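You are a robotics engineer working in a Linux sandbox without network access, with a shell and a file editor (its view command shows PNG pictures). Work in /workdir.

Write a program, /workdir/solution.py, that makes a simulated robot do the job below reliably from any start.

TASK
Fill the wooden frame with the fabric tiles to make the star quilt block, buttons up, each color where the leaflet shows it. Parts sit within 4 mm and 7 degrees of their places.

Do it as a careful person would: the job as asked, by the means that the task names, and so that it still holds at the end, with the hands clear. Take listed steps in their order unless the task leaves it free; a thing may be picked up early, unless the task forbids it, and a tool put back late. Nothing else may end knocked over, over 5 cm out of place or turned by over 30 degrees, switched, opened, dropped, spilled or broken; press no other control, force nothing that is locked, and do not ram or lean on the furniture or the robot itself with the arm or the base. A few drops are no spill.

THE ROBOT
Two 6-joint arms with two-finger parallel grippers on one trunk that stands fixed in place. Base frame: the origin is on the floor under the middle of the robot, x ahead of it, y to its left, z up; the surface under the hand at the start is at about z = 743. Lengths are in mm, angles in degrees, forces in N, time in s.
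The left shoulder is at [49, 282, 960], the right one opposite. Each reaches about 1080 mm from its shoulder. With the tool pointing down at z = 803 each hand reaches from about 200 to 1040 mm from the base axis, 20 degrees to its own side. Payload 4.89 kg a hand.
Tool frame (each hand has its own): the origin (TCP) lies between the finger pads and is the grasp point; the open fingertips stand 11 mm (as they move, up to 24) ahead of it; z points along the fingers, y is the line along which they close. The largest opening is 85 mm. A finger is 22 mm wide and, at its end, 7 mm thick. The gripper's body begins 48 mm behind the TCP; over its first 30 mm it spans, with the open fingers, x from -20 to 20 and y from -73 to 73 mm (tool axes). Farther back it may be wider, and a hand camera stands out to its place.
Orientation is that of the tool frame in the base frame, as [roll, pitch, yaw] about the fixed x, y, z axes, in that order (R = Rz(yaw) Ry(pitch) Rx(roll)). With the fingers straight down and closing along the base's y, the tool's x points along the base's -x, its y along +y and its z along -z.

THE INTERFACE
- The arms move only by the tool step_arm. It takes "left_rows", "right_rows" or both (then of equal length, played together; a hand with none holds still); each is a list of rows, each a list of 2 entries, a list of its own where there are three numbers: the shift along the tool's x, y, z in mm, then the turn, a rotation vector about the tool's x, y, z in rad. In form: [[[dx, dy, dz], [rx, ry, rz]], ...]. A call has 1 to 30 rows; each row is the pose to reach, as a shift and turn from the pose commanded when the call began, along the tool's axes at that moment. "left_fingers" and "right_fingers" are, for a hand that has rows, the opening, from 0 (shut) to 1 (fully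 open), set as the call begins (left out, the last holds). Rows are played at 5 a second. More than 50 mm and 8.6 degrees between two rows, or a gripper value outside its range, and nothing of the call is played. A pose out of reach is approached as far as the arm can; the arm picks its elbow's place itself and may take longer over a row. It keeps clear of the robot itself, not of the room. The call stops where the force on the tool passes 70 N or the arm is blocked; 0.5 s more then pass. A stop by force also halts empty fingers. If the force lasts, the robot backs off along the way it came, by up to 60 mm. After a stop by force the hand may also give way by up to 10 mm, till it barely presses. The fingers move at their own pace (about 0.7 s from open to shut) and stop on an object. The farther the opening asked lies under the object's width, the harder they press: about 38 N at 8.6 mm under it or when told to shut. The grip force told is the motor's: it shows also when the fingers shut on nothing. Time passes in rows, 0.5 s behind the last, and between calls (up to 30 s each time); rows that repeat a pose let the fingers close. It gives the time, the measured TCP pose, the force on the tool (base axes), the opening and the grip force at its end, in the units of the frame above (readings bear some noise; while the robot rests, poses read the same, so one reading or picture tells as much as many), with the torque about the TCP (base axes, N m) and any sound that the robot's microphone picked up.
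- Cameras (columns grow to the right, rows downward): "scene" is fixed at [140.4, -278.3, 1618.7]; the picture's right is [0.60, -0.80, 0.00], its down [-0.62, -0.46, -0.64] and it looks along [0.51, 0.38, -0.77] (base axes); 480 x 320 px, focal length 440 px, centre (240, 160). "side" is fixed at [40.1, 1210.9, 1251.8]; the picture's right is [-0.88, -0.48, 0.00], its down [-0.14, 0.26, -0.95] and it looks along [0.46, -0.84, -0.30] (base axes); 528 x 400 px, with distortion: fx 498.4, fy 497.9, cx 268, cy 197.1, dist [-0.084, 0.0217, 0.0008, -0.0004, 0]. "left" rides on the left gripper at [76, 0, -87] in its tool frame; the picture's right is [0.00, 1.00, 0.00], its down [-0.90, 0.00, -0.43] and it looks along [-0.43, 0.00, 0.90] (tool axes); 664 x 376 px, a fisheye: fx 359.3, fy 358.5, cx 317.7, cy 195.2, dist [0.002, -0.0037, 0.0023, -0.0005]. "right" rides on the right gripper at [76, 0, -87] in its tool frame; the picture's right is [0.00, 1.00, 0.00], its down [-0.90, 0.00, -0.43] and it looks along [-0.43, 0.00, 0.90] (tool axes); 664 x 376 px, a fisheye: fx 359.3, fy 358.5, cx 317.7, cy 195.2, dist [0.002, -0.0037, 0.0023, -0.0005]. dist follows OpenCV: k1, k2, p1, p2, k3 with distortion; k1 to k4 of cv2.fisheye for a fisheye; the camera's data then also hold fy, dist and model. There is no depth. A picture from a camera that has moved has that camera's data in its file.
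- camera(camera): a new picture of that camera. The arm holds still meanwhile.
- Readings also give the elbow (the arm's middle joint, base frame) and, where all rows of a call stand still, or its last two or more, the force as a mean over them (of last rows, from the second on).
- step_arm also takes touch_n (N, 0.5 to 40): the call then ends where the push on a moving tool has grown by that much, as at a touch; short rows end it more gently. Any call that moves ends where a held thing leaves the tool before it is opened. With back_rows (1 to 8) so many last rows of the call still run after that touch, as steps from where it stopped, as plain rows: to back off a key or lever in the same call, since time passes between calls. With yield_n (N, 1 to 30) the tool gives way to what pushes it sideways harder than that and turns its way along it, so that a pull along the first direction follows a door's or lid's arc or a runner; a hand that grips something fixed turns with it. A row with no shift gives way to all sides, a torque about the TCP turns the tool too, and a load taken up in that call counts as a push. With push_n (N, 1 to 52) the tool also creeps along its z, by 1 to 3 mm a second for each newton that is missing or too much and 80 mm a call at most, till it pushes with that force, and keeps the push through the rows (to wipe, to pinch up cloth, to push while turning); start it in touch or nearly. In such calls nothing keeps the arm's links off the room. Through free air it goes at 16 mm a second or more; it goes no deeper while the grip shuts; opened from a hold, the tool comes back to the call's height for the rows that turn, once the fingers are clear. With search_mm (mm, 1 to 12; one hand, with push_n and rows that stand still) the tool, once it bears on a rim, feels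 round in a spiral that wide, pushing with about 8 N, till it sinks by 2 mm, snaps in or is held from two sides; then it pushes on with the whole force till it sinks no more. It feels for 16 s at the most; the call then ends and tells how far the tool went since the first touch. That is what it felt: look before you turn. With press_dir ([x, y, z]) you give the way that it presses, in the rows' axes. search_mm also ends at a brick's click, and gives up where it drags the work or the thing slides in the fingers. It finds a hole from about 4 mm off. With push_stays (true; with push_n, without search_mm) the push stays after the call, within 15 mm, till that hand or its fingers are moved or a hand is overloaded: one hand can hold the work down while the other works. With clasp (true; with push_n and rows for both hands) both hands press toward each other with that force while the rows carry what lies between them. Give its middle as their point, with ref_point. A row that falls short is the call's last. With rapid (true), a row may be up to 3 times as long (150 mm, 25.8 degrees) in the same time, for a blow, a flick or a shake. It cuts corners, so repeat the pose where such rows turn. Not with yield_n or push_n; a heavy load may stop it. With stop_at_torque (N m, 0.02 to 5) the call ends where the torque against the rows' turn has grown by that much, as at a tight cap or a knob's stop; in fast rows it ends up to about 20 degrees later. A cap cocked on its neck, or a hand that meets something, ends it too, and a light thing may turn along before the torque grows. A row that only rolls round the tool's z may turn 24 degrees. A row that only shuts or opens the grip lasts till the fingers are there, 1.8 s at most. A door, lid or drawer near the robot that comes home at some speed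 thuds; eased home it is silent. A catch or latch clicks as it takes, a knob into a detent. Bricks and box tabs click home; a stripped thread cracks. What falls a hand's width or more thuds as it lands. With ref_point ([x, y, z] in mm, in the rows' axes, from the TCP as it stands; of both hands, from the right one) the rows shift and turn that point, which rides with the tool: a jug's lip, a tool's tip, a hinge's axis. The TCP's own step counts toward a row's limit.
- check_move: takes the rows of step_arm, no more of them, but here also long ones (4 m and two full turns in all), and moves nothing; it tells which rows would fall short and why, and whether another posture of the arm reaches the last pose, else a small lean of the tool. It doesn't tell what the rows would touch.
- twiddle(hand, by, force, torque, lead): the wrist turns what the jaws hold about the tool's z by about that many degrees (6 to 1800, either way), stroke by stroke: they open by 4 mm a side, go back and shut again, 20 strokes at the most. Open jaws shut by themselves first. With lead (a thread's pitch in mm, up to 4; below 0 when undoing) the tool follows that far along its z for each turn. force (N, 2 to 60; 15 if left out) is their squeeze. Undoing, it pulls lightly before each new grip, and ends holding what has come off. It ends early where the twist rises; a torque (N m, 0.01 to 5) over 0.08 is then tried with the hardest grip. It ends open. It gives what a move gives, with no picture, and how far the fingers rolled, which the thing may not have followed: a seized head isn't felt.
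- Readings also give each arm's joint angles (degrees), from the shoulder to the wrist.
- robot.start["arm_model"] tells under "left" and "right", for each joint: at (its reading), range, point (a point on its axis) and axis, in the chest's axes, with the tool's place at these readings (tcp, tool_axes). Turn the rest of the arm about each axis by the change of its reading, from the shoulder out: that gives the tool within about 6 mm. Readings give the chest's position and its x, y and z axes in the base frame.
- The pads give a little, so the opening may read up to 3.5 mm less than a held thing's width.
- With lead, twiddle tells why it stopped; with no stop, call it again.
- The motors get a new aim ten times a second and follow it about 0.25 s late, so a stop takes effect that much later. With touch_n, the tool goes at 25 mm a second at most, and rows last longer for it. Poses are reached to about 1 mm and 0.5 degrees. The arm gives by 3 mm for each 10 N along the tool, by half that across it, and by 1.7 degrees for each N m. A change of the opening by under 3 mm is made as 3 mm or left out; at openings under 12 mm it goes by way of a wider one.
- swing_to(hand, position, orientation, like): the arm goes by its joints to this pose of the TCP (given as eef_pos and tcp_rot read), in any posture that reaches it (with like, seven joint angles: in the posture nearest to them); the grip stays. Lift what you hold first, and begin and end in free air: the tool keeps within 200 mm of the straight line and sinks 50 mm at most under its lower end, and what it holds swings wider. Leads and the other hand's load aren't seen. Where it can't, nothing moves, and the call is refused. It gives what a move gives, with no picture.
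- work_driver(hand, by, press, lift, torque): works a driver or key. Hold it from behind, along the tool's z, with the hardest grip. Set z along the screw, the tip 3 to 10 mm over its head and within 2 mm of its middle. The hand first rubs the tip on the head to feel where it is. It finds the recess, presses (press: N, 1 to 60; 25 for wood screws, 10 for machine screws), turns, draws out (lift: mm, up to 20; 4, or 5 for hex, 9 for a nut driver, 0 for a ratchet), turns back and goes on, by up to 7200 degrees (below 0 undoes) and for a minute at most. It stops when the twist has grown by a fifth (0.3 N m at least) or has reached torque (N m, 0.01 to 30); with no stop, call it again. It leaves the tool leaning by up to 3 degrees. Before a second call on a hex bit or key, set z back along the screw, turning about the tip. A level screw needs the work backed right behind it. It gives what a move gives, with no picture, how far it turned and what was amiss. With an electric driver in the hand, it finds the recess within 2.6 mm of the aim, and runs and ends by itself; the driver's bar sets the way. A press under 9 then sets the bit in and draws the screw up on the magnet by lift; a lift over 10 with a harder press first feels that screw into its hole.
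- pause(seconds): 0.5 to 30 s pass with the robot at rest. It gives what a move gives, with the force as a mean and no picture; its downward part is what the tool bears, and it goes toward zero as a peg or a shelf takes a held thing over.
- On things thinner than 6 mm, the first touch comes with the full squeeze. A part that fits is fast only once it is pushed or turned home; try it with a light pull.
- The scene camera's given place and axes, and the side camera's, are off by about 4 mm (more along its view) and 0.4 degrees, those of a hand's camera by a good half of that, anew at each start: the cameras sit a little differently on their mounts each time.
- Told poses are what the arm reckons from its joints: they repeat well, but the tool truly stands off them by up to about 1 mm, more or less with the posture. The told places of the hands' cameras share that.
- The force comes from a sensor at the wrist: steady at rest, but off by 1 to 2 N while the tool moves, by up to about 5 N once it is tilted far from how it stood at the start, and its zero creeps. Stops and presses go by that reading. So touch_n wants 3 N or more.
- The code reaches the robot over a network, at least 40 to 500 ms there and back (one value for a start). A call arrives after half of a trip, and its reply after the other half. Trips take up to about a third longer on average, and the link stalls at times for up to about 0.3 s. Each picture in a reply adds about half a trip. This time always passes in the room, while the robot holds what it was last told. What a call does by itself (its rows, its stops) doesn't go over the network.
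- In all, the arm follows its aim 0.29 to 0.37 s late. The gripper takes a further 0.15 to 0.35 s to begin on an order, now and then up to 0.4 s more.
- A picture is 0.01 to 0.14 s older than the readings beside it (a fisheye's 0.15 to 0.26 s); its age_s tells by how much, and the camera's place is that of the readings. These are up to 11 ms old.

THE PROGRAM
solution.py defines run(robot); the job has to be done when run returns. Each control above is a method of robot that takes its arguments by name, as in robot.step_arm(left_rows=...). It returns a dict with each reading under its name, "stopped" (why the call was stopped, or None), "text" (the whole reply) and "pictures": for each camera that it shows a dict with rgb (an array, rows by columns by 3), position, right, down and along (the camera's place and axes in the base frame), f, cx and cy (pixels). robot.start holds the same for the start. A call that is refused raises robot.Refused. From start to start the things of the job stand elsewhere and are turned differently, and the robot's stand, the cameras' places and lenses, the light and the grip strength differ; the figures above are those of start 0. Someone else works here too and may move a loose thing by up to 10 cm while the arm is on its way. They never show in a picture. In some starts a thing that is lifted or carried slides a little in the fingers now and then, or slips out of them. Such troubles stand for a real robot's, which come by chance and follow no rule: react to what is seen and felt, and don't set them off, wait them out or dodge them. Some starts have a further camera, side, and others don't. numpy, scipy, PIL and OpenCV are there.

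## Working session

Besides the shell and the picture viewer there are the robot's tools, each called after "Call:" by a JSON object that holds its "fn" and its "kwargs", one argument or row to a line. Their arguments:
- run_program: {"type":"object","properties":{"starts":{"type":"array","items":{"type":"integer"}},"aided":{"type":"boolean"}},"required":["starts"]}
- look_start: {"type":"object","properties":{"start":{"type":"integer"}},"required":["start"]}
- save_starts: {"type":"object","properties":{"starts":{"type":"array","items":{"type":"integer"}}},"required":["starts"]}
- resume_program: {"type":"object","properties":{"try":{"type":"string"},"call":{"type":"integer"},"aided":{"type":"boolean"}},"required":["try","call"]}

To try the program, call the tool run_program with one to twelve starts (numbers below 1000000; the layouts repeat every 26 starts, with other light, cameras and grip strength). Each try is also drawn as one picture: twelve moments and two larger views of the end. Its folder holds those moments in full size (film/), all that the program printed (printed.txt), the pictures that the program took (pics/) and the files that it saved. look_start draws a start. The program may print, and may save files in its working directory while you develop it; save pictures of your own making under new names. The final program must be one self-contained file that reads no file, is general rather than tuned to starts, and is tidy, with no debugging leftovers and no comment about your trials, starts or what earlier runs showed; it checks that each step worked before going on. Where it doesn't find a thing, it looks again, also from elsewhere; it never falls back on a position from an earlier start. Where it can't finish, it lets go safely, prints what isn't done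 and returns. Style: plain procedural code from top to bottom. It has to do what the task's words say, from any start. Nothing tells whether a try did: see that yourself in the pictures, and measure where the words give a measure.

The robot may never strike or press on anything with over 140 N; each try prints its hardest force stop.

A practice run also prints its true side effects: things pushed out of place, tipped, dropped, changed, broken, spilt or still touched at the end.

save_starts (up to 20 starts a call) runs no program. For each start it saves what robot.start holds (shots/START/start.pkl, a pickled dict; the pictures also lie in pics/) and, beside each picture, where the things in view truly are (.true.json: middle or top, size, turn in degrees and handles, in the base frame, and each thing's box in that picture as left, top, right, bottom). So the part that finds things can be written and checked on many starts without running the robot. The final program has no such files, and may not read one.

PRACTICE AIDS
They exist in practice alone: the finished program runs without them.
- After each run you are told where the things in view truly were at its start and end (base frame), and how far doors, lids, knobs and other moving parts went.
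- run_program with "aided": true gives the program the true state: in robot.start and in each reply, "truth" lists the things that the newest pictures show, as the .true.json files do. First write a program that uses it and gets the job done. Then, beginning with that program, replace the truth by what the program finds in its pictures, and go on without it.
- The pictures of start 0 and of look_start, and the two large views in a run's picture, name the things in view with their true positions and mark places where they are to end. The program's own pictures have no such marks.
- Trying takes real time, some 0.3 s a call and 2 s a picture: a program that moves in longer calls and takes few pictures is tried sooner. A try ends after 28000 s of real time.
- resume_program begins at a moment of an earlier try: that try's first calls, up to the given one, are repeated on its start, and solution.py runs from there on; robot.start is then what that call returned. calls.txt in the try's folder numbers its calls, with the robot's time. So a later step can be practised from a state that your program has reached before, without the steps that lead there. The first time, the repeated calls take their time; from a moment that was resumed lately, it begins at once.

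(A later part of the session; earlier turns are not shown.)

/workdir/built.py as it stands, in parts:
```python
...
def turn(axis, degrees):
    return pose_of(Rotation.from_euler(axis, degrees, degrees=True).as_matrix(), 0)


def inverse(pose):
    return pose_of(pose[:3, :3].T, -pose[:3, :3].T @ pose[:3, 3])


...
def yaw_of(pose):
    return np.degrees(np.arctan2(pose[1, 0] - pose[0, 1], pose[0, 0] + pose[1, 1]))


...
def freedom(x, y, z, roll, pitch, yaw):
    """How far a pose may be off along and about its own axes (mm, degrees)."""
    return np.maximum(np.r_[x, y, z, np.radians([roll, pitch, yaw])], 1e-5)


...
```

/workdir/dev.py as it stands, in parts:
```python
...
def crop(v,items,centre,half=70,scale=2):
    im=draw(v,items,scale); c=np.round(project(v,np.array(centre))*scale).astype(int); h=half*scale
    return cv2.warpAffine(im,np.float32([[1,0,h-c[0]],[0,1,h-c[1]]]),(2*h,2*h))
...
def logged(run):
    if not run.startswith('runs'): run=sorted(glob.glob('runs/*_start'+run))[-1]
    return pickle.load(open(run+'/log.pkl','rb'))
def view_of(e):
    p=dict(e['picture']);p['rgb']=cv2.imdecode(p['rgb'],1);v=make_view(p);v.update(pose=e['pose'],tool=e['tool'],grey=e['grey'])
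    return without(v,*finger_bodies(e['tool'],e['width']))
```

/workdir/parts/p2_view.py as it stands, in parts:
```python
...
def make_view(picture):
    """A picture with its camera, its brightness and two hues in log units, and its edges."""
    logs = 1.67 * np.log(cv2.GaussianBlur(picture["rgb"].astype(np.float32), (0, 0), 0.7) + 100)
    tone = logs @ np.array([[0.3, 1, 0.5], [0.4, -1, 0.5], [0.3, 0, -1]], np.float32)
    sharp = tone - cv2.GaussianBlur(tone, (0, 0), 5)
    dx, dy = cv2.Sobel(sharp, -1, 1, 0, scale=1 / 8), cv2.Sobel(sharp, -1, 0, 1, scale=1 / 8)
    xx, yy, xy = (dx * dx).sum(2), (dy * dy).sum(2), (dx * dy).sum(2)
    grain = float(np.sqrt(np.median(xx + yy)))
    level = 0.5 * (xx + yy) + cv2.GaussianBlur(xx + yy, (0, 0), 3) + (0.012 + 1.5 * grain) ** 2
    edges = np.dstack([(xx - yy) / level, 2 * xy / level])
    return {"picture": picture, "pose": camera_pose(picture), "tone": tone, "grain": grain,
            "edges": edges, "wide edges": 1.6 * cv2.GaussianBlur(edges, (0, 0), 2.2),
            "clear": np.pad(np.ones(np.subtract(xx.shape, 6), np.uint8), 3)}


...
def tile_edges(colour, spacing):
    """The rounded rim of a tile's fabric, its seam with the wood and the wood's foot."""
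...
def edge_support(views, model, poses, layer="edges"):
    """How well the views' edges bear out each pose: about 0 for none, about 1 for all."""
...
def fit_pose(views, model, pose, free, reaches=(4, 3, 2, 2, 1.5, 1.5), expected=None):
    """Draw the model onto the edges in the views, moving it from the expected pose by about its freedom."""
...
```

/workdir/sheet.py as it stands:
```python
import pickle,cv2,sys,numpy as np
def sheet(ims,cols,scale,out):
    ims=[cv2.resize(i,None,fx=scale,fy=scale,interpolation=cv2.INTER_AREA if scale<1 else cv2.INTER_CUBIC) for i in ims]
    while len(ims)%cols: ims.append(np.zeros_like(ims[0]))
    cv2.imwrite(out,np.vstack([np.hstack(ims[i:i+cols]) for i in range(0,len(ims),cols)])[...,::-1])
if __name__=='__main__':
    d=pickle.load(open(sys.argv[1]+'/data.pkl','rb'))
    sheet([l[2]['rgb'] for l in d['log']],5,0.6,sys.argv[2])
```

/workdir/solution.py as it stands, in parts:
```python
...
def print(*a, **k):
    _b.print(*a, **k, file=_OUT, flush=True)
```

View /workdir/v/a.png

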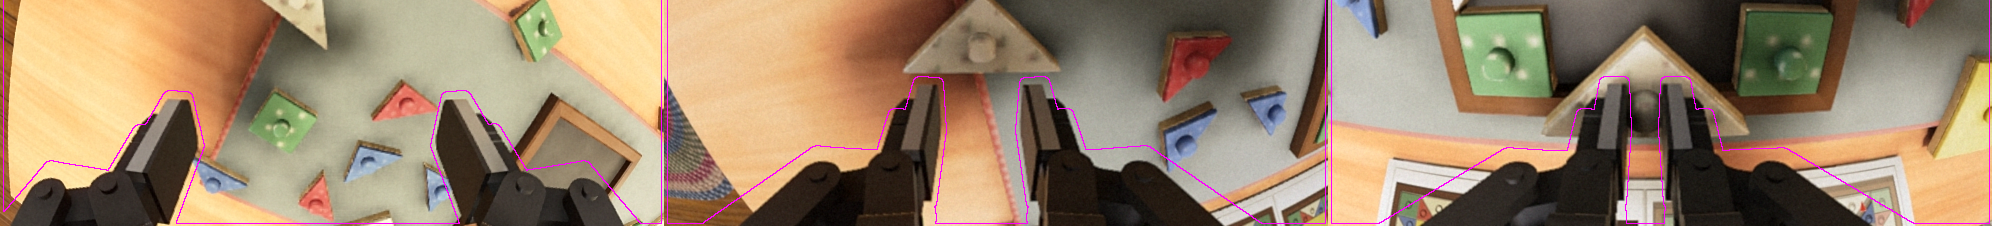

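```bash
cd /workdir && cat > t21.py <<'E'
from dev import *
ims=[]
def sil(k):
    m=tile_edges(k,2);return m[m[:,9:12].any(1)]
for r in sys.argv[1:]:
  L=logged(r)['log'];o=[]
  for i,e in enumerate(L):
    if e['who'][0]!='set_in' or L[i-1]['who'][0]!='pick_up': continue
    v=view_of(e);l=e['loc'];k=l['colour'];ex=e['tool']@inverse(l['grip']);m=sil(k)
    P=np.array([ex@turn('z',a) for a in range(-44,45,2)]);p=P[edge_support([v],m,P,'wide edges').argmax()]
    p=fit_pose([v],m,p,freedom(1.5,1.5,.1,.15,.15,5),(8,6,4,3,2,2,2))
    d=(inverse(e['tool'])@p)[:3,3]-(inverse(e['tool'])@ex)[:3,3]
    s=edge_support([v],m,p[None])[0]
    o.append('%d%s(%.1f %.1f %.0f)%.2f'%(i,k[0],d[0],d[1],yaw_of(inverse(ex)@p),s))
    if s<.7 or np.linalg.norm(d)>1.5: ims.append(crop(v,[(m,p)],p[:3,3],120,2).copy());cv2.putText(ims[-1],r+' '+o[-1],(5,25),0,.7,(0,0,255),2)
  print(r,' '.join(o))
sheet(ims[:12],4,1,'v/a.png')
E
python t21.py 26 28 48
```

```text
26 23g(-0.1 0.1 0)0.94 30g(-0.4 -0.0 0)0.97 36g(-0.5 0.0 1)0.97 39g(0.2 -0.1 -4)0.96 42c(2.7 -0.2 -1)0.68 50c(-0.3 0.1 1)1.00 56c(1.4 0.1 -0)0.96 65c(0.4 -0.0 0)0.96 74c(0.4 -0.0 0)0.98 80c(0.2 0.4 -3)0.74 89c(0.5 0.1 0)1.00 92c(0.6 0.0 0)1.02 95r(0.4 0.0 1)0.98 98r(0.7 0.3 0)0.81 101r(1.3 -0.1 -0)0.99 104r(0.1 -0.1 0)1.05 107b(0.2 -0.0 -1)0.96 110b(-0.1 -0.4 -0)0.69 113b(0.6 -0.0 0)0.89 116b(0.1 -0.3 0)0.78 119y(1.4 0.1 0)0.89
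28 23g(0.3 -0.1 0)1.01 30g(1.4 0.0 1)0.96 33g(-0.4 -0.1 0)0.89 36g(0.9 0.4 0)0.83 42c(0.2 -0.0 -0)1.05 48c(0.5 -0.1 -0)0.73 58c(0.6 -0.8 -0)0.61 64c(-0.1 -0.1 -0)0.71 70c(0.4 -0.2 -0)0.67 76c(-0.8 0.0 -1)0.73 82c(-0.0 -0.2 -0)0.80 88c(-0.4 -0.2 -0)0.77 94c(0.2 -0.2 -0)0.78 100c(0.2 -0.0 -0)0.68 106c(0.0 0.0 -1)0.77 112c(0.4 -0.1 0)0.68 118c(0.3 -0.1 0)0.65 124r(0.2 0.1 0)0.89 130r(0.3 0.1 1)0.91 133r(0.1 0.1 0)0.82 136r(0.1 0.4 -0)0.81 140b(0.5 -0.1 -0)0.83 143b(0.2 -0.2 -0)0.76 146b(-0.0 0.2 2)0.94 229y(0.3 0.2 0)0.98
48 23g(-0.0 0.1 -0)1.05 26g(0.8 -0.1 0)1.06 29g(0.6 0.1 0)1.03 35g(0.4 -0.2 0)0.98 38c(0.4 0.0 -0)0.95 41c(2.0 -0.3 -0)0.99 44c(1.3 0.1 0)1.04 50c(0.2 0.3 2)0.92 53r(0.5 0.1 -0)1.00 56r(0.9 0.2 -0)0.98 59r(0.6 0.3 1)0.84 65r(0.4 0.4 -21)0.96 69b(1.3 -0.2 -1)0.85 75b(-0.0 0.1 0)1.06 81b(0.8 -0.1 -1)0.87 89b(0.8 0.1 0)0.74 92y(0.9 0.1 0)0.98
```

View /workdir/v/a.png

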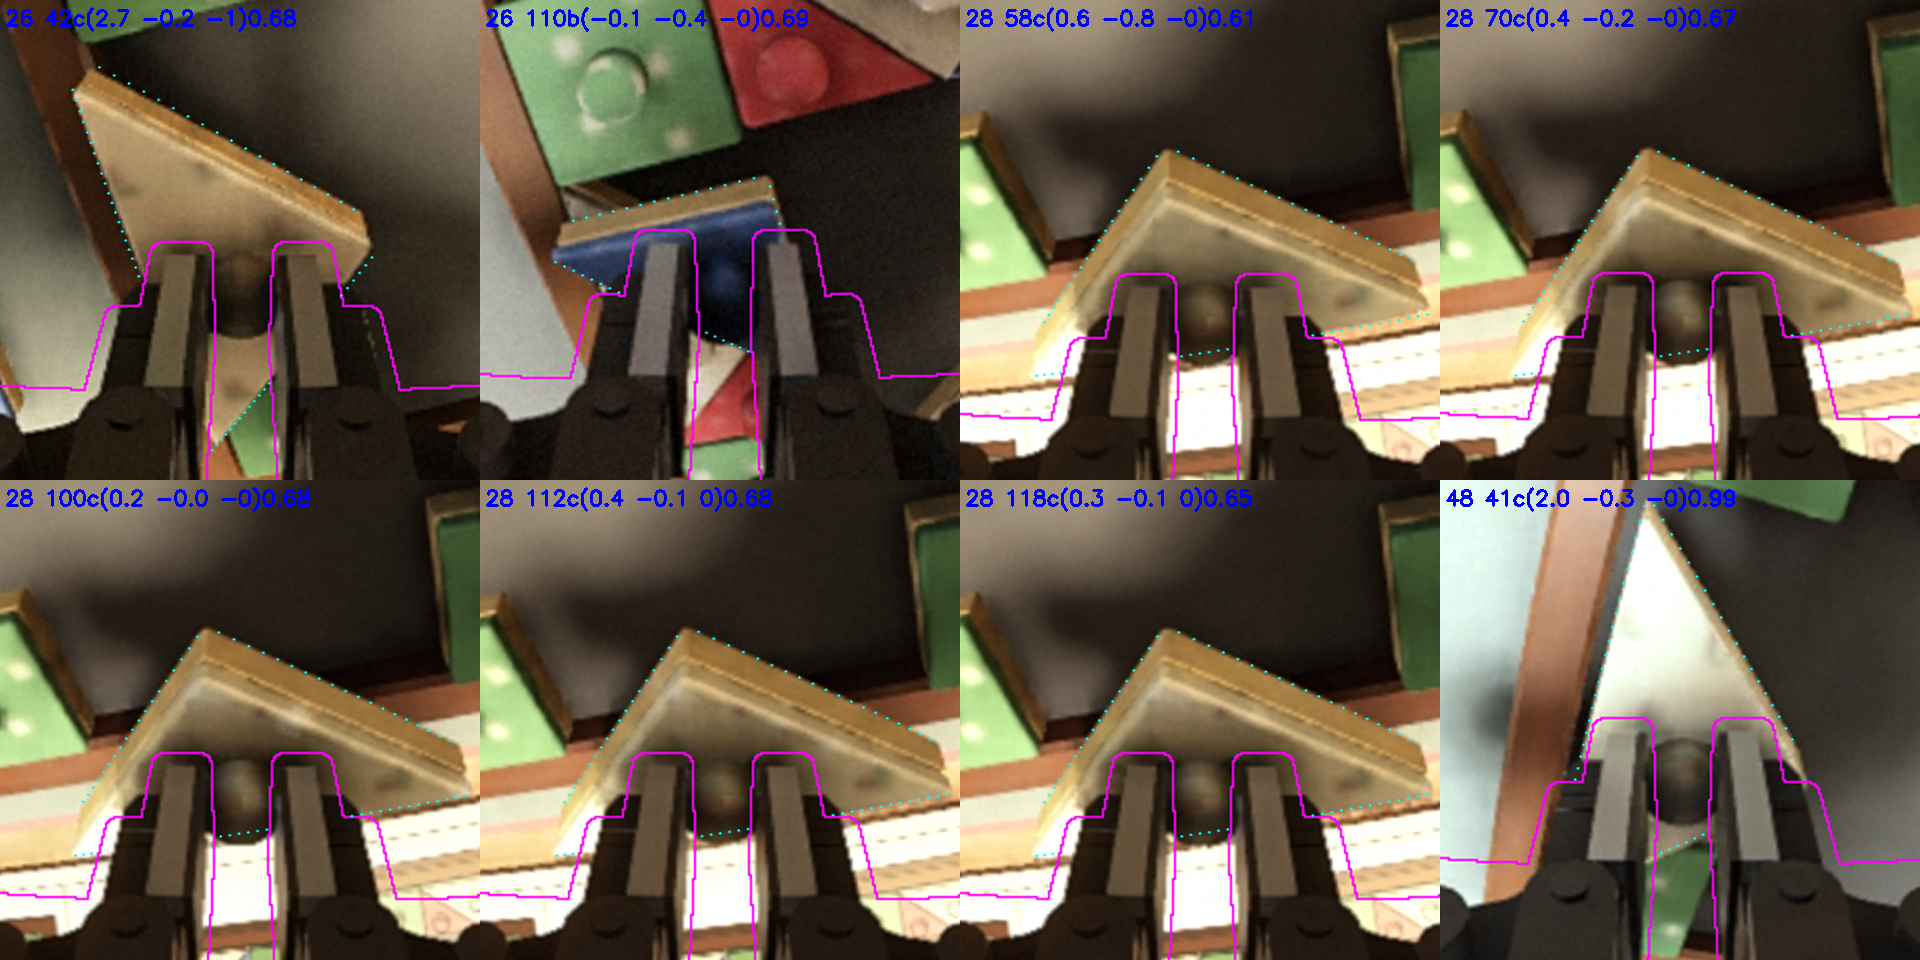

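```bash
cd /workdir && wc -l parts/* && cat mk.sh debug_tail.py && cat parts/p1_geom.py parts/p2_view.py
```

```text
   94 parts/p1_geom.py
  230 parts/p2_view.py
  230 parts/p3_find.py
  125 parts/p4_plan.py
   88 parts/p5_move.py
  188 parts/p6_scene.py
  196 parts/p7_work.py
 1151 total
#!/bin/bash
cd /workdir
if [ "$1" = final ]; then cat parts/p*.py | grep -v '# DEBUG' > solution.py; else (cat parts/p*.py debug_tail.py; cat <<'X'
import builtins as _b
_OUT = open("trace.txt", "w")
def print(*a, **k):
    _b.print(*a, **k, file=_OUT, flush=True)
X
) > solution.py; fi
python -m py_compile solution.py && wc -l solution.py


# ---- development logging
import pickle as _pk, time as _tm
np.set_printoptions(suppress=True, linewidth=200)
_LOG = []
_look, _run, _JOB = look, run, {}
def look(job, hand):
    import sys
    v = _look(job, hand); _JOB["job"] = job
    f = sys._getframe(1); who = []
    while f and len(who) < 5: who.append(f.f_code.co_name); f = f.f_back
    loc = sys._getframe(1).f_locals
    p = dict(v["picture"]); p["rgb"] = cv2.imencode(".png", p["rgb"])[1]
    _LOG.append({"who": who, "hand": hand, "picture": p, "tool": v["tool"], "pose": v["pose"], "grey": v["grey"], "clock": job["reading"]["clock"],
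                 "width": job["reading"][hand + "_width"], "frame": job["frame"].copy(), "filled": [q.get("filled") for q in job["places"]], "leaflet": job["leaflet"],
                 "loose": [dict(t) for t in job["loose"]],
                 "loc": {k: (dict(loc[k]) if isinstance(loc[k], dict) else loc[k]) for k in ("colour", "grip", "tile", "place") if k in loc}})
    print("  #%d" % (len(_LOG) - 1), end="")
    return v
def run(robot):
    t = _tm.process_time()
    try:
        _run(robot)
    finally:
        print("cpu %.0f" % (_tm.process_time() - t))
        _pk.dump({"log": _LOG, "job": {k: v for k, v in _JOB.get("job", {}).items() if k not in ("robot", "reading")}}, open("log.pkl", "wb"))
"""Lay the star quilt block: find the frame and the tiles, and set each tile in by its button.

A pose is a 4 x 4 matrix in mm. A tile's origin lies in its bottom face, under the button;
the frame's origin lies in the middle of its bottom face, that is on the mat.
"""
import cv2
import numpy as np
from scipy.ndimage import gaussian_filter
from scipy.optimize import linear_sum_assignment
from scipy.spatial.transform import Rotation

# ---------------------------------------------------------------- the parts and the gripper

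SQUARE = np.array([[-1.0, -1.0], [1.0, -1.0], [1.0, 1.0], [-1.0, 1.0]])
SMALL_TRIANGLE = np.array([[-12.8, -12.8], [30.8, -12.8], [-12.8, 30.8]])
OUTLINE = {"green": 22.1 * SQUARE, "cream": np.array([[-44.0, -18.2], [44.0, -18.2], [0.0, 25.8]]),
           "red": SMALL_TRIANGLE, "blue": SMALL_TRIANGLE, "yellow": 44.6 * SQUARE}
SEAM_Z, FABRIC_Z, BUTTON_Z, BUTTON_RADIUS = 9.9, 14.8, 26.0, 7.0
FRAME_OUTER, FRAME_INNER, FRAME_TOP, FRAME_FLOOR = 106.5, 90.5, 19.0, 8.0
MAT_THICKNESS = 10.0
LEAFLET_SLOPE, PRINTED_BLOCK = 60.0, 77
SYMMETRY = {"green": 4, "cream": 1, "red": 1, "blue": 1, "yellow": 4}
LEAST_MERIT, SURE_MERIT = 0.6, 0.8
TIPPED = 50.0
DICE = np.random.default_rng(0)
GRID = 3.0
FINGERTIP, FINGER_HALF_WIDTH, FULL_OPENING = 23.5, 11.0, 85.0
HANDS = {"left": 1, "right": -1}
ARM_BASE, ARM_OFFSET, WRIST_LINK, TOOL_LENGTH = np.array([60.0, 420.0, 960.0]), 134.0, 100.0, 242.0
MOST_STRETCH, MOST_ROLL = 800.0, 150.0
PICK_OPENING, RELEASE_OPENING = 30.0, 24.0
CARRY_HEIGHT, HOVER_HEIGHT = 55.0, 42.0
UP = np.array([0.0, 0.0, 1.0])


# ---------------------------------------------------------------- poses

def pose_of(rotation, position):
    pose = np.eye(4)
    pose[:3, :3], pose[:3, 3] = rotation, position
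    return pose


def shift(x, y, z):
    return pose_of(np.eye(3), (x, y, z))


def turn(axis, degrees):
    return pose_of(Rotation.from_euler(axis, degrees, degrees=True).as_matrix(), 0)


def inverse(pose):
    return pose_of(pose[:3, :3].T, -pose[:3, :3].T @ pose[:3, 3])


def apply(pose, points):
    return np.asarray(points, float) @ pose[:3, :3].T + pose[:3, 3]


def nudged(pose, step):
    """The pose shifted by step[:3] and turned by step[3:] (rad), in its own axes."""
    return pose @ pose_of(Rotation.from_rotvec(step[3:]).as_matrix(), step[:3])


def step_between(start, end):
    relative = inverse(start) @ end
    return np.r_[relative[:3, 3], Rotation.from_matrix(relative[:3, :3]).as_rotvec()]


def yaw_of(pose):
    return np.degrees(np.arctan2(pose[1, 0] - pose[0, 1], pose[0, 0] + pose[1, 1]))


def tilt_of(pose):
    return np.degrees(np.arccos(np.clip(pose[2, 2], -1, 1)))


def wrapped(degrees, period=360):
    return (degrees + period / 2) % period - period / 2


def unit(vectors):
    return vectors / np.maximum(np.linalg.norm(vectors, axis=-1, keepdims=True), 1e-9)


def freedom(x, y, z, roll, pitch, yaw):
    """How far a pose may be off along and about its own axes (mm, degrees)."""
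    return np.maximum(np.r_[x, y, z, np.radians([roll, pitch, yaw])], 1e-5)


def box(xs, ys, zs):
    return np.array([(x, y, z) for x in xs for y in ys for z in zs], float)


# ---------------------------------------------------------------- pictures

def camera_pose(picture):
    axes = np.c_[picture["right"], picture["down"], picture["along"]]
    return pose_of(Rotation.from_matrix(axes).as_matrix(), picture["position"])


def make_view(picture):
    """A picture with its camera, its brightness and two hues in log units, and its edges."""
    logs = 1.67 * np.log(cv2.GaussianBlur(picture["rgb"].astype(np.float32), (0, 0), 0.7) + 100)
    tone = logs @ np.array([[0.3, 1, 0.5], [0.4, -1, 0.5], [0.3, 0, -1]], np.float32)
    sharp = tone - cv2.GaussianBlur(tone, (0, 0), 5)
    dx, dy = cv2.Sobel(sharp, -1, 1, 0, scale=1 / 8), cv2.Sobel(sharp, -1, 0, 1, scale=1 / 8)
    xx, yy, xy = (dx * dx).sum(2), (dy * dy).sum(2), (dx * dy).sum(2)
    grain = float(np.sqrt(np.median(xx + yy)))
    level = 0.5 * (xx + yy) + cv2.GaussianBlur(xx + yy, (0, 0), 3) + (0.012 + 1.5 * grain) ** 2
    edges = np.dstack([(xx - yy) / level, 2 * xy / level])
    return {"picture": picture, "pose": camera_pose(picture), "tone": tone, "grain": grain,
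            "edges": edges, "wide edges": 1.6 * cv2.GaussianBlur(edges, (0, 0), 2.2),
            "clear": np.pad(np.ones(np.subtract(xx.shape, 6), np.uint8), 3)}


def project(view, points):
    """The pixels at which points of the base frame are seen."""
    lens = view["picture"]
    local = (points - view["pose"][:3, 3]) @ view["pose"][:3, :3]
    radius = np.maximum(np.hypot(local[..., 0], local[..., 1]), 1e-9)
    if lens.get("model") == "fisheye":
        off_axis, terms = np.minimum(np.arctan2(radius, local[..., 2]), 1.6), lens["dist"]
    else:
        off_axis, terms = np.minimum(radius / np.maximum(local[..., 2], 1), 2), lens.get("dist", [0, 0])[:2]
    scale = off_axis * np.polyval(np.r_[terms[::-1], 1], off_axis ** 2) / radius
    return np.stack([lens["cx"] + lens["f"] * scale * local[..., 0],
                     lens["cy"] + lens.get("fy", lens["f"]) * scale * local[..., 1]], -1)


def sample(image, pixels, method=cv2.INTER_LINEAR):
    """The image's values at an array of pixels; zero outside it."""
    flat = pixels.reshape(-1, 2).astype(np.float32)
    grid = np.pad(flat, ((0, 1024 - len(flat) % 1024), (0, 0))).reshape(-1, 1024, 2)
    values = cv2.remap(image, grid, None, method).reshape((-1,) + image.shape[2:])
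    return values[:len(flat)].reshape(pixels.shape[:-1] + image.shape[2:])


def is_clear(view, pixels):
    return sample(view["clear"], pixels, cv2.INTER_NEAREST) > 0


def without(view, *bodies):
    """The view with the convex bodies, each given by points of the base frame, blanked out."""
    clear = view["clear"].copy()
    for points in bodies:
        hull = cv2.convexHull(np.round(project(view, points)).astype(np.int32))
        cv2.fillConvexPoly(clear, hull, 0)
        cv2.polylines(clear, [hull], True, 0, 7)
    return dict(view, clear=clear)


def finger_bodies(tool, opening):
    """The pads, fingers and links of a gripper as convex bodies."""
    half, tip = opening / 2, np.interp(opening, (0, 30, 55, 85), (FINGERTIP + 0.5, FINGERTIP, 20.5, 11))
    parts = (box((-11, 11), (half, half + 7.5), (tip - 38, tip - 1)),
             box((-7, 7), (half + 7, half + 14), (tip - 38, tip - 15)),
             box((-13, 13), (half, half + 24), (tip - 70, tip - 42)),
             np.r_[box((-13, 13), (half + 18, half + 30), (tip - 55, tip - 42)), box((-20, 20), (40, 70), (-75,))])
    return [apply(tool, part * (1, side, 1)) for part in parts for side in (1, -1)]


def ground_grid(centre, half_x, half_y, spacing):
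    """Points of a level plane round the centre; rows run along x, columns along y."""
    x, y = np.meshgrid(np.arange(-half_x, half_x, spacing), np.arange(-half_y, half_y, spacing), indexing="ij")
    return np.dstack([x, y, np.zeros_like(x)]) + centre


# ---------------------------------------------------------------- edge models

def edge_points(start, end, face, other_face, rounding, spacing):
    """Rows of point, direction, two face normals and edge radius. The edge shows where just one face does."""
    count = max(2, round(np.linalg.norm(end - start) / spacing))
    shares = (np.arange(count) + 1) / (count + 1)
    return [np.r_[start + share * (end - start), unit(end - start), face, other_face, rounding] for share in shares]


def sides_of(outline):
    """Start, end and outward normal of each side of an anticlockwise outline."""
    corners = np.c_[outline, np.zeros(len(outline))]
    return [(a, b, np.cross(unit(b - a), UP)) for a, b in zip(corners, np.roll(corners, -1, 0))]


def tile_edges(colour, spacing):
    """The rounded rim of a tile's fabric, its seam with the wood and the wood's foot."""
    rows, spacing = [], spacing * (2 if colour == "yellow" else 1)
    for a, b, out in sides_of(OUTLINE[colour]):
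        lines = [(FABRIC_Z - 1.2, 1.2, UP, 1.2), (SEAM_Z, 0.5, 0 * UP, 0), (0.6, 0.3, -UP, 0)]
        if colour in ("cream", "yellow"):
            lines.append((FABRIC_Z - 1, 0.5, 0 * UP, 0))
        for height, inset, other_face, rounding in lines:
            offset = height * UP - inset * out
            rows += edge_points(a + offset, b + offset, out, other_face, rounding, spacing * (1 if rounding else 1.6))
    return np.array(rows)


def frame_edges(spacing):
    """The rounded rims and the feet of the frame's outer and inner walls."""
    rows = []
    for half, height, facing, top, rounding in ((103.5, 15.5, 1, 1, 3), (106.1, 1.9, 1, 0, 0),
                                                (91, 16.8, -1, 1, 0.8), (90.4, 8.6, -1, 0, 0)):
        for a, b, out in sides_of(half * SQUARE):
            rows += edge_points(a + height * UP, b + height * UP, facing * out, top * UP, rounding, spacing)
    return np.array(rows)


def pad_edges():
    """The outline of the fully open finger pads as the hand's camera sees it, in the tool frame."""
    corners = np.array([(10.75, 49.3, 1), (10.75, 49.3, 10.6), (10.75, 42.8, 10.6), (-10.75, 42.8, 10.6),
                        (-10.75, 42.8, -19)])
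    return np.array([row for side in (1, -1) for a, b in zip(corners * (1, side, 1), corners[1:] * (1, side, 1))
                     for row in edge_points(a, b, -UP, 0 * UP, 0, 3)])


def edges_in_view(view, model, poses):
    """For poses (N, 4, 4) of an edge model: its points, their pixels, normals there, and which of them show."""
    rotations = np.swapaxes(poses[:, :3, :3], 1, 2)
    eye = np.einsum("nij,nj->ni", rotations, view["pose"][:3, 3] - poses[:, :3, 3])
    sight = unit(eye[:, None] - model[:, :3])
    facing = (sight * model[:, 6:9]).sum(2)
    shows = (facing > 0) != ((sight * model[:, 9:12]).sum(2) > 0)
    bulge = unit(np.cross(sight, model[:, 3:6]))
    bulge *= np.sign((bulge * (model[:, 6:9] + model[:, 9:12])).sum(2, keepdims=True)) * model[:, 12:]
    points = (model[:, :3] + bulge) @ rotations + poses[:, None, :3, 3]
    pixels = project(view, points)
    along = unit(project(view, points + model[:, 3:6] @ rotations) - pixels)
    return points, pixels, along[..., ::-1] * (1, -1), shows & is_clear(view, pixels)


def edge_support(views, model, poses, layer="edges"):
    """How well the views' edges bear out each pose: about 0 for none, about 1 for all."""
    total, count = np.zeros(len(poses)), np.zeros(len(poses))
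    for view in views:
        _, pixels, normals, shows = edges_in_view(view, model, poses)
        seen = sample(view[layer], pixels)
        nx, ny = normals[..., 0], normals[..., 1]
        total += ((seen[..., 0] * (nx * nx - ny * ny) + seen[..., 1] * 2 * nx * ny) * shows).sum(1)
        count += shows.sum(1)
    return total / np.maximum(count, 0.12 * len(model) * len(views))


def edge_matches(view, model, pose, reach):
    """For the model's edge points: place, pixel gradient, distance to the edge seen, and weight."""
    points, pixels, normals, shows = (part[0] for part in edges_in_view(view, model, pose[None]))
    points, pixels, normals = points[shows], pixels[shows], normals[shows]
    offsets = np.arange(-2 * reach - 1.5, 2 * reach + 1.6, 0.5)
    line = pixels[:, None] + offsets[:, None] * normals[:, None]
    sideways = (normals[:, ::-1] * (1, -1))[:, None]
    profile = sum(sample(view["tone"], line + step * sideways) for step in (-1.5, 0, 1.5)) / 3
    slope = np.linalg.norm(profile[:, 2:] - profile[:, :-2], axis=2)
    before, middle, after, offsets = slope[:, :-2], slope[:, 1:-1], slope[:, 2:], offsets[2:-2]
    strength = middle ** 2 / (middle ** 2 + (0.03 + 2 * view["grain"]) ** 2)
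    strength *= (middle > before) & (middle >= after) & is_clear(view, line[:, 2:-2])
    best = np.arange(len(points)), np.argmax(strength * middle ** 0.3 * np.exp(-0.5 * (offsets / reach) ** 2), 1)
    curve = np.minimum(before[best] + after[best] - 2 * middle[best], -1e-9)
    miss = offsets[best[1]] + 0.25 * (before[best] - after[best]) / curve
    gradient = np.stack([((project(view, points + 0.1 * axis) - pixels) * normals).sum(1) / 0.1
                         for axis in np.eye(3)], 1)
    return points, gradient, miss, strength[best] / (1 + (miss / (0.5 * reach)) ** 2) ** 2


def pose_jacobian(pose, points, gradient):
    return np.c_[gradient @ pose[:3, :3], np.cross(points - pose[:3, 3], gradient) @ pose[:3, :3]]


def fit_pose(views, model, pose, free, reaches=(4, 3, 2, 2, 1.5, 1.5), expected=None):
    """Draw the model onto the edges in the views, moving it from the expected pose by about its freedom."""
    expected = pose if expected is None else expected
    for reach in reaches:
        matrix, vector = np.diag(free ** -2), step_between(pose, expected) * free ** -2
        for view in views:
            points, gradient, miss, weight = edge_matches(view, model, pose, reach)
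            jacobian = pose_jacobian(pose, points, gradient)
            matrix += jacobian.T @ (jacobian * weight[:, None])
            vector += jacobian.T @ (weight * miss)
        pose = nudged(pose, np.linalg.solve(matrix, vector))
    return pose


def scattered(poses, count, free):
    """Random neighbours of each of the poses, and the poses themselves."""
    steps = DICE.normal(size=(len(poses) * count, 6)) * free
    moves = np.tile(np.eye(4), (len(steps), 1, 1))
    moves[:, :3, :3], moves[:, :3, 3] = Rotation.from_rotvec(steps[:, 3:]).as_matrix(), steps[:, :3]
    return np.r_[poses, np.repeat(poses, count, 0) @ moves]


def search_pose(views, model, pose, free):
    """The pose round about the given one at which the model lies best on the views' edges."""
    poses = pose[None]
    for count, share, keep in ((2000, 1, 40), (20, 0.3, 30), (25, 0.2, 20), (30, 0.12, 10), (30, 0.06, 1)):
        poses = scattered(poses, count, share * free)
        poses = poses[np.argsort(-edge_support(views, model, poses, "wide edges"))[:keep]]
    return poses[0]


def mounted(views, mount):
    return [dict(view, pose=view["tool"] @ mount) for view in views]


def fit_mount(views, mount, frame):
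    """From views of the frame past the open fingers: the camera's true pose on the tool, and the frame's pose."""
    pads, rims = pad_edges(), frame_edges(6)
    own = [dict(view, pose=mount, clear=np.ones_like(view["clear"])) for view in views]
    mount = inverse(search_pose(own, pads, np.eye(4), freedom(4, 4, 4, 0, 0, 0))) @ mount
    views = [without(view, *finger_bodies(view["tool"], FULL_OPENING)) for view in mounted(own, mount)]
    frame = search_pose(views, frame_edges(25), frame, freedom(8, 8, 8, 0, 0, 1.2))
    first_frame, first_mount = frame, mount
    free = np.r_[freedom(30, 30, 30, 0, 0, 10), freedom(3, 3, 3, 0.3, 0.3, 0.3)]
    for reach in (4, 4, 3, 3, 2, 2, 1.5, 1.5, 1.5):
        matrix = np.diag(free ** -2)
        vector = np.r_[step_between(frame, first_frame), step_between(mount, first_mount)] * free ** -2
        for view, own_view in zip(mounted(views, mount), mounted(own, mount)):
            for seen, model, pose, is_frame in ((view, rims, frame, 1), (own_view, pads, view["tool"], 0)):
                points, gradient, miss, weight = edge_matches(seen, model, pose, reach)
                jacobian = np.c_[is_frame * pose_jacobian(frame, points, gradient),
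                                 -pose_jacobian(view["pose"], points, gradient)]
                matrix += jacobian.T @ (jacobian * weight[:, None])
                vector += jacobian.T @ (weight * miss)
        step = np.linalg.solve(matrix, vector)
        frame, mount = nudged(frame, step[:6]), nudged(mount, step[6:])
    return mount, frame
```

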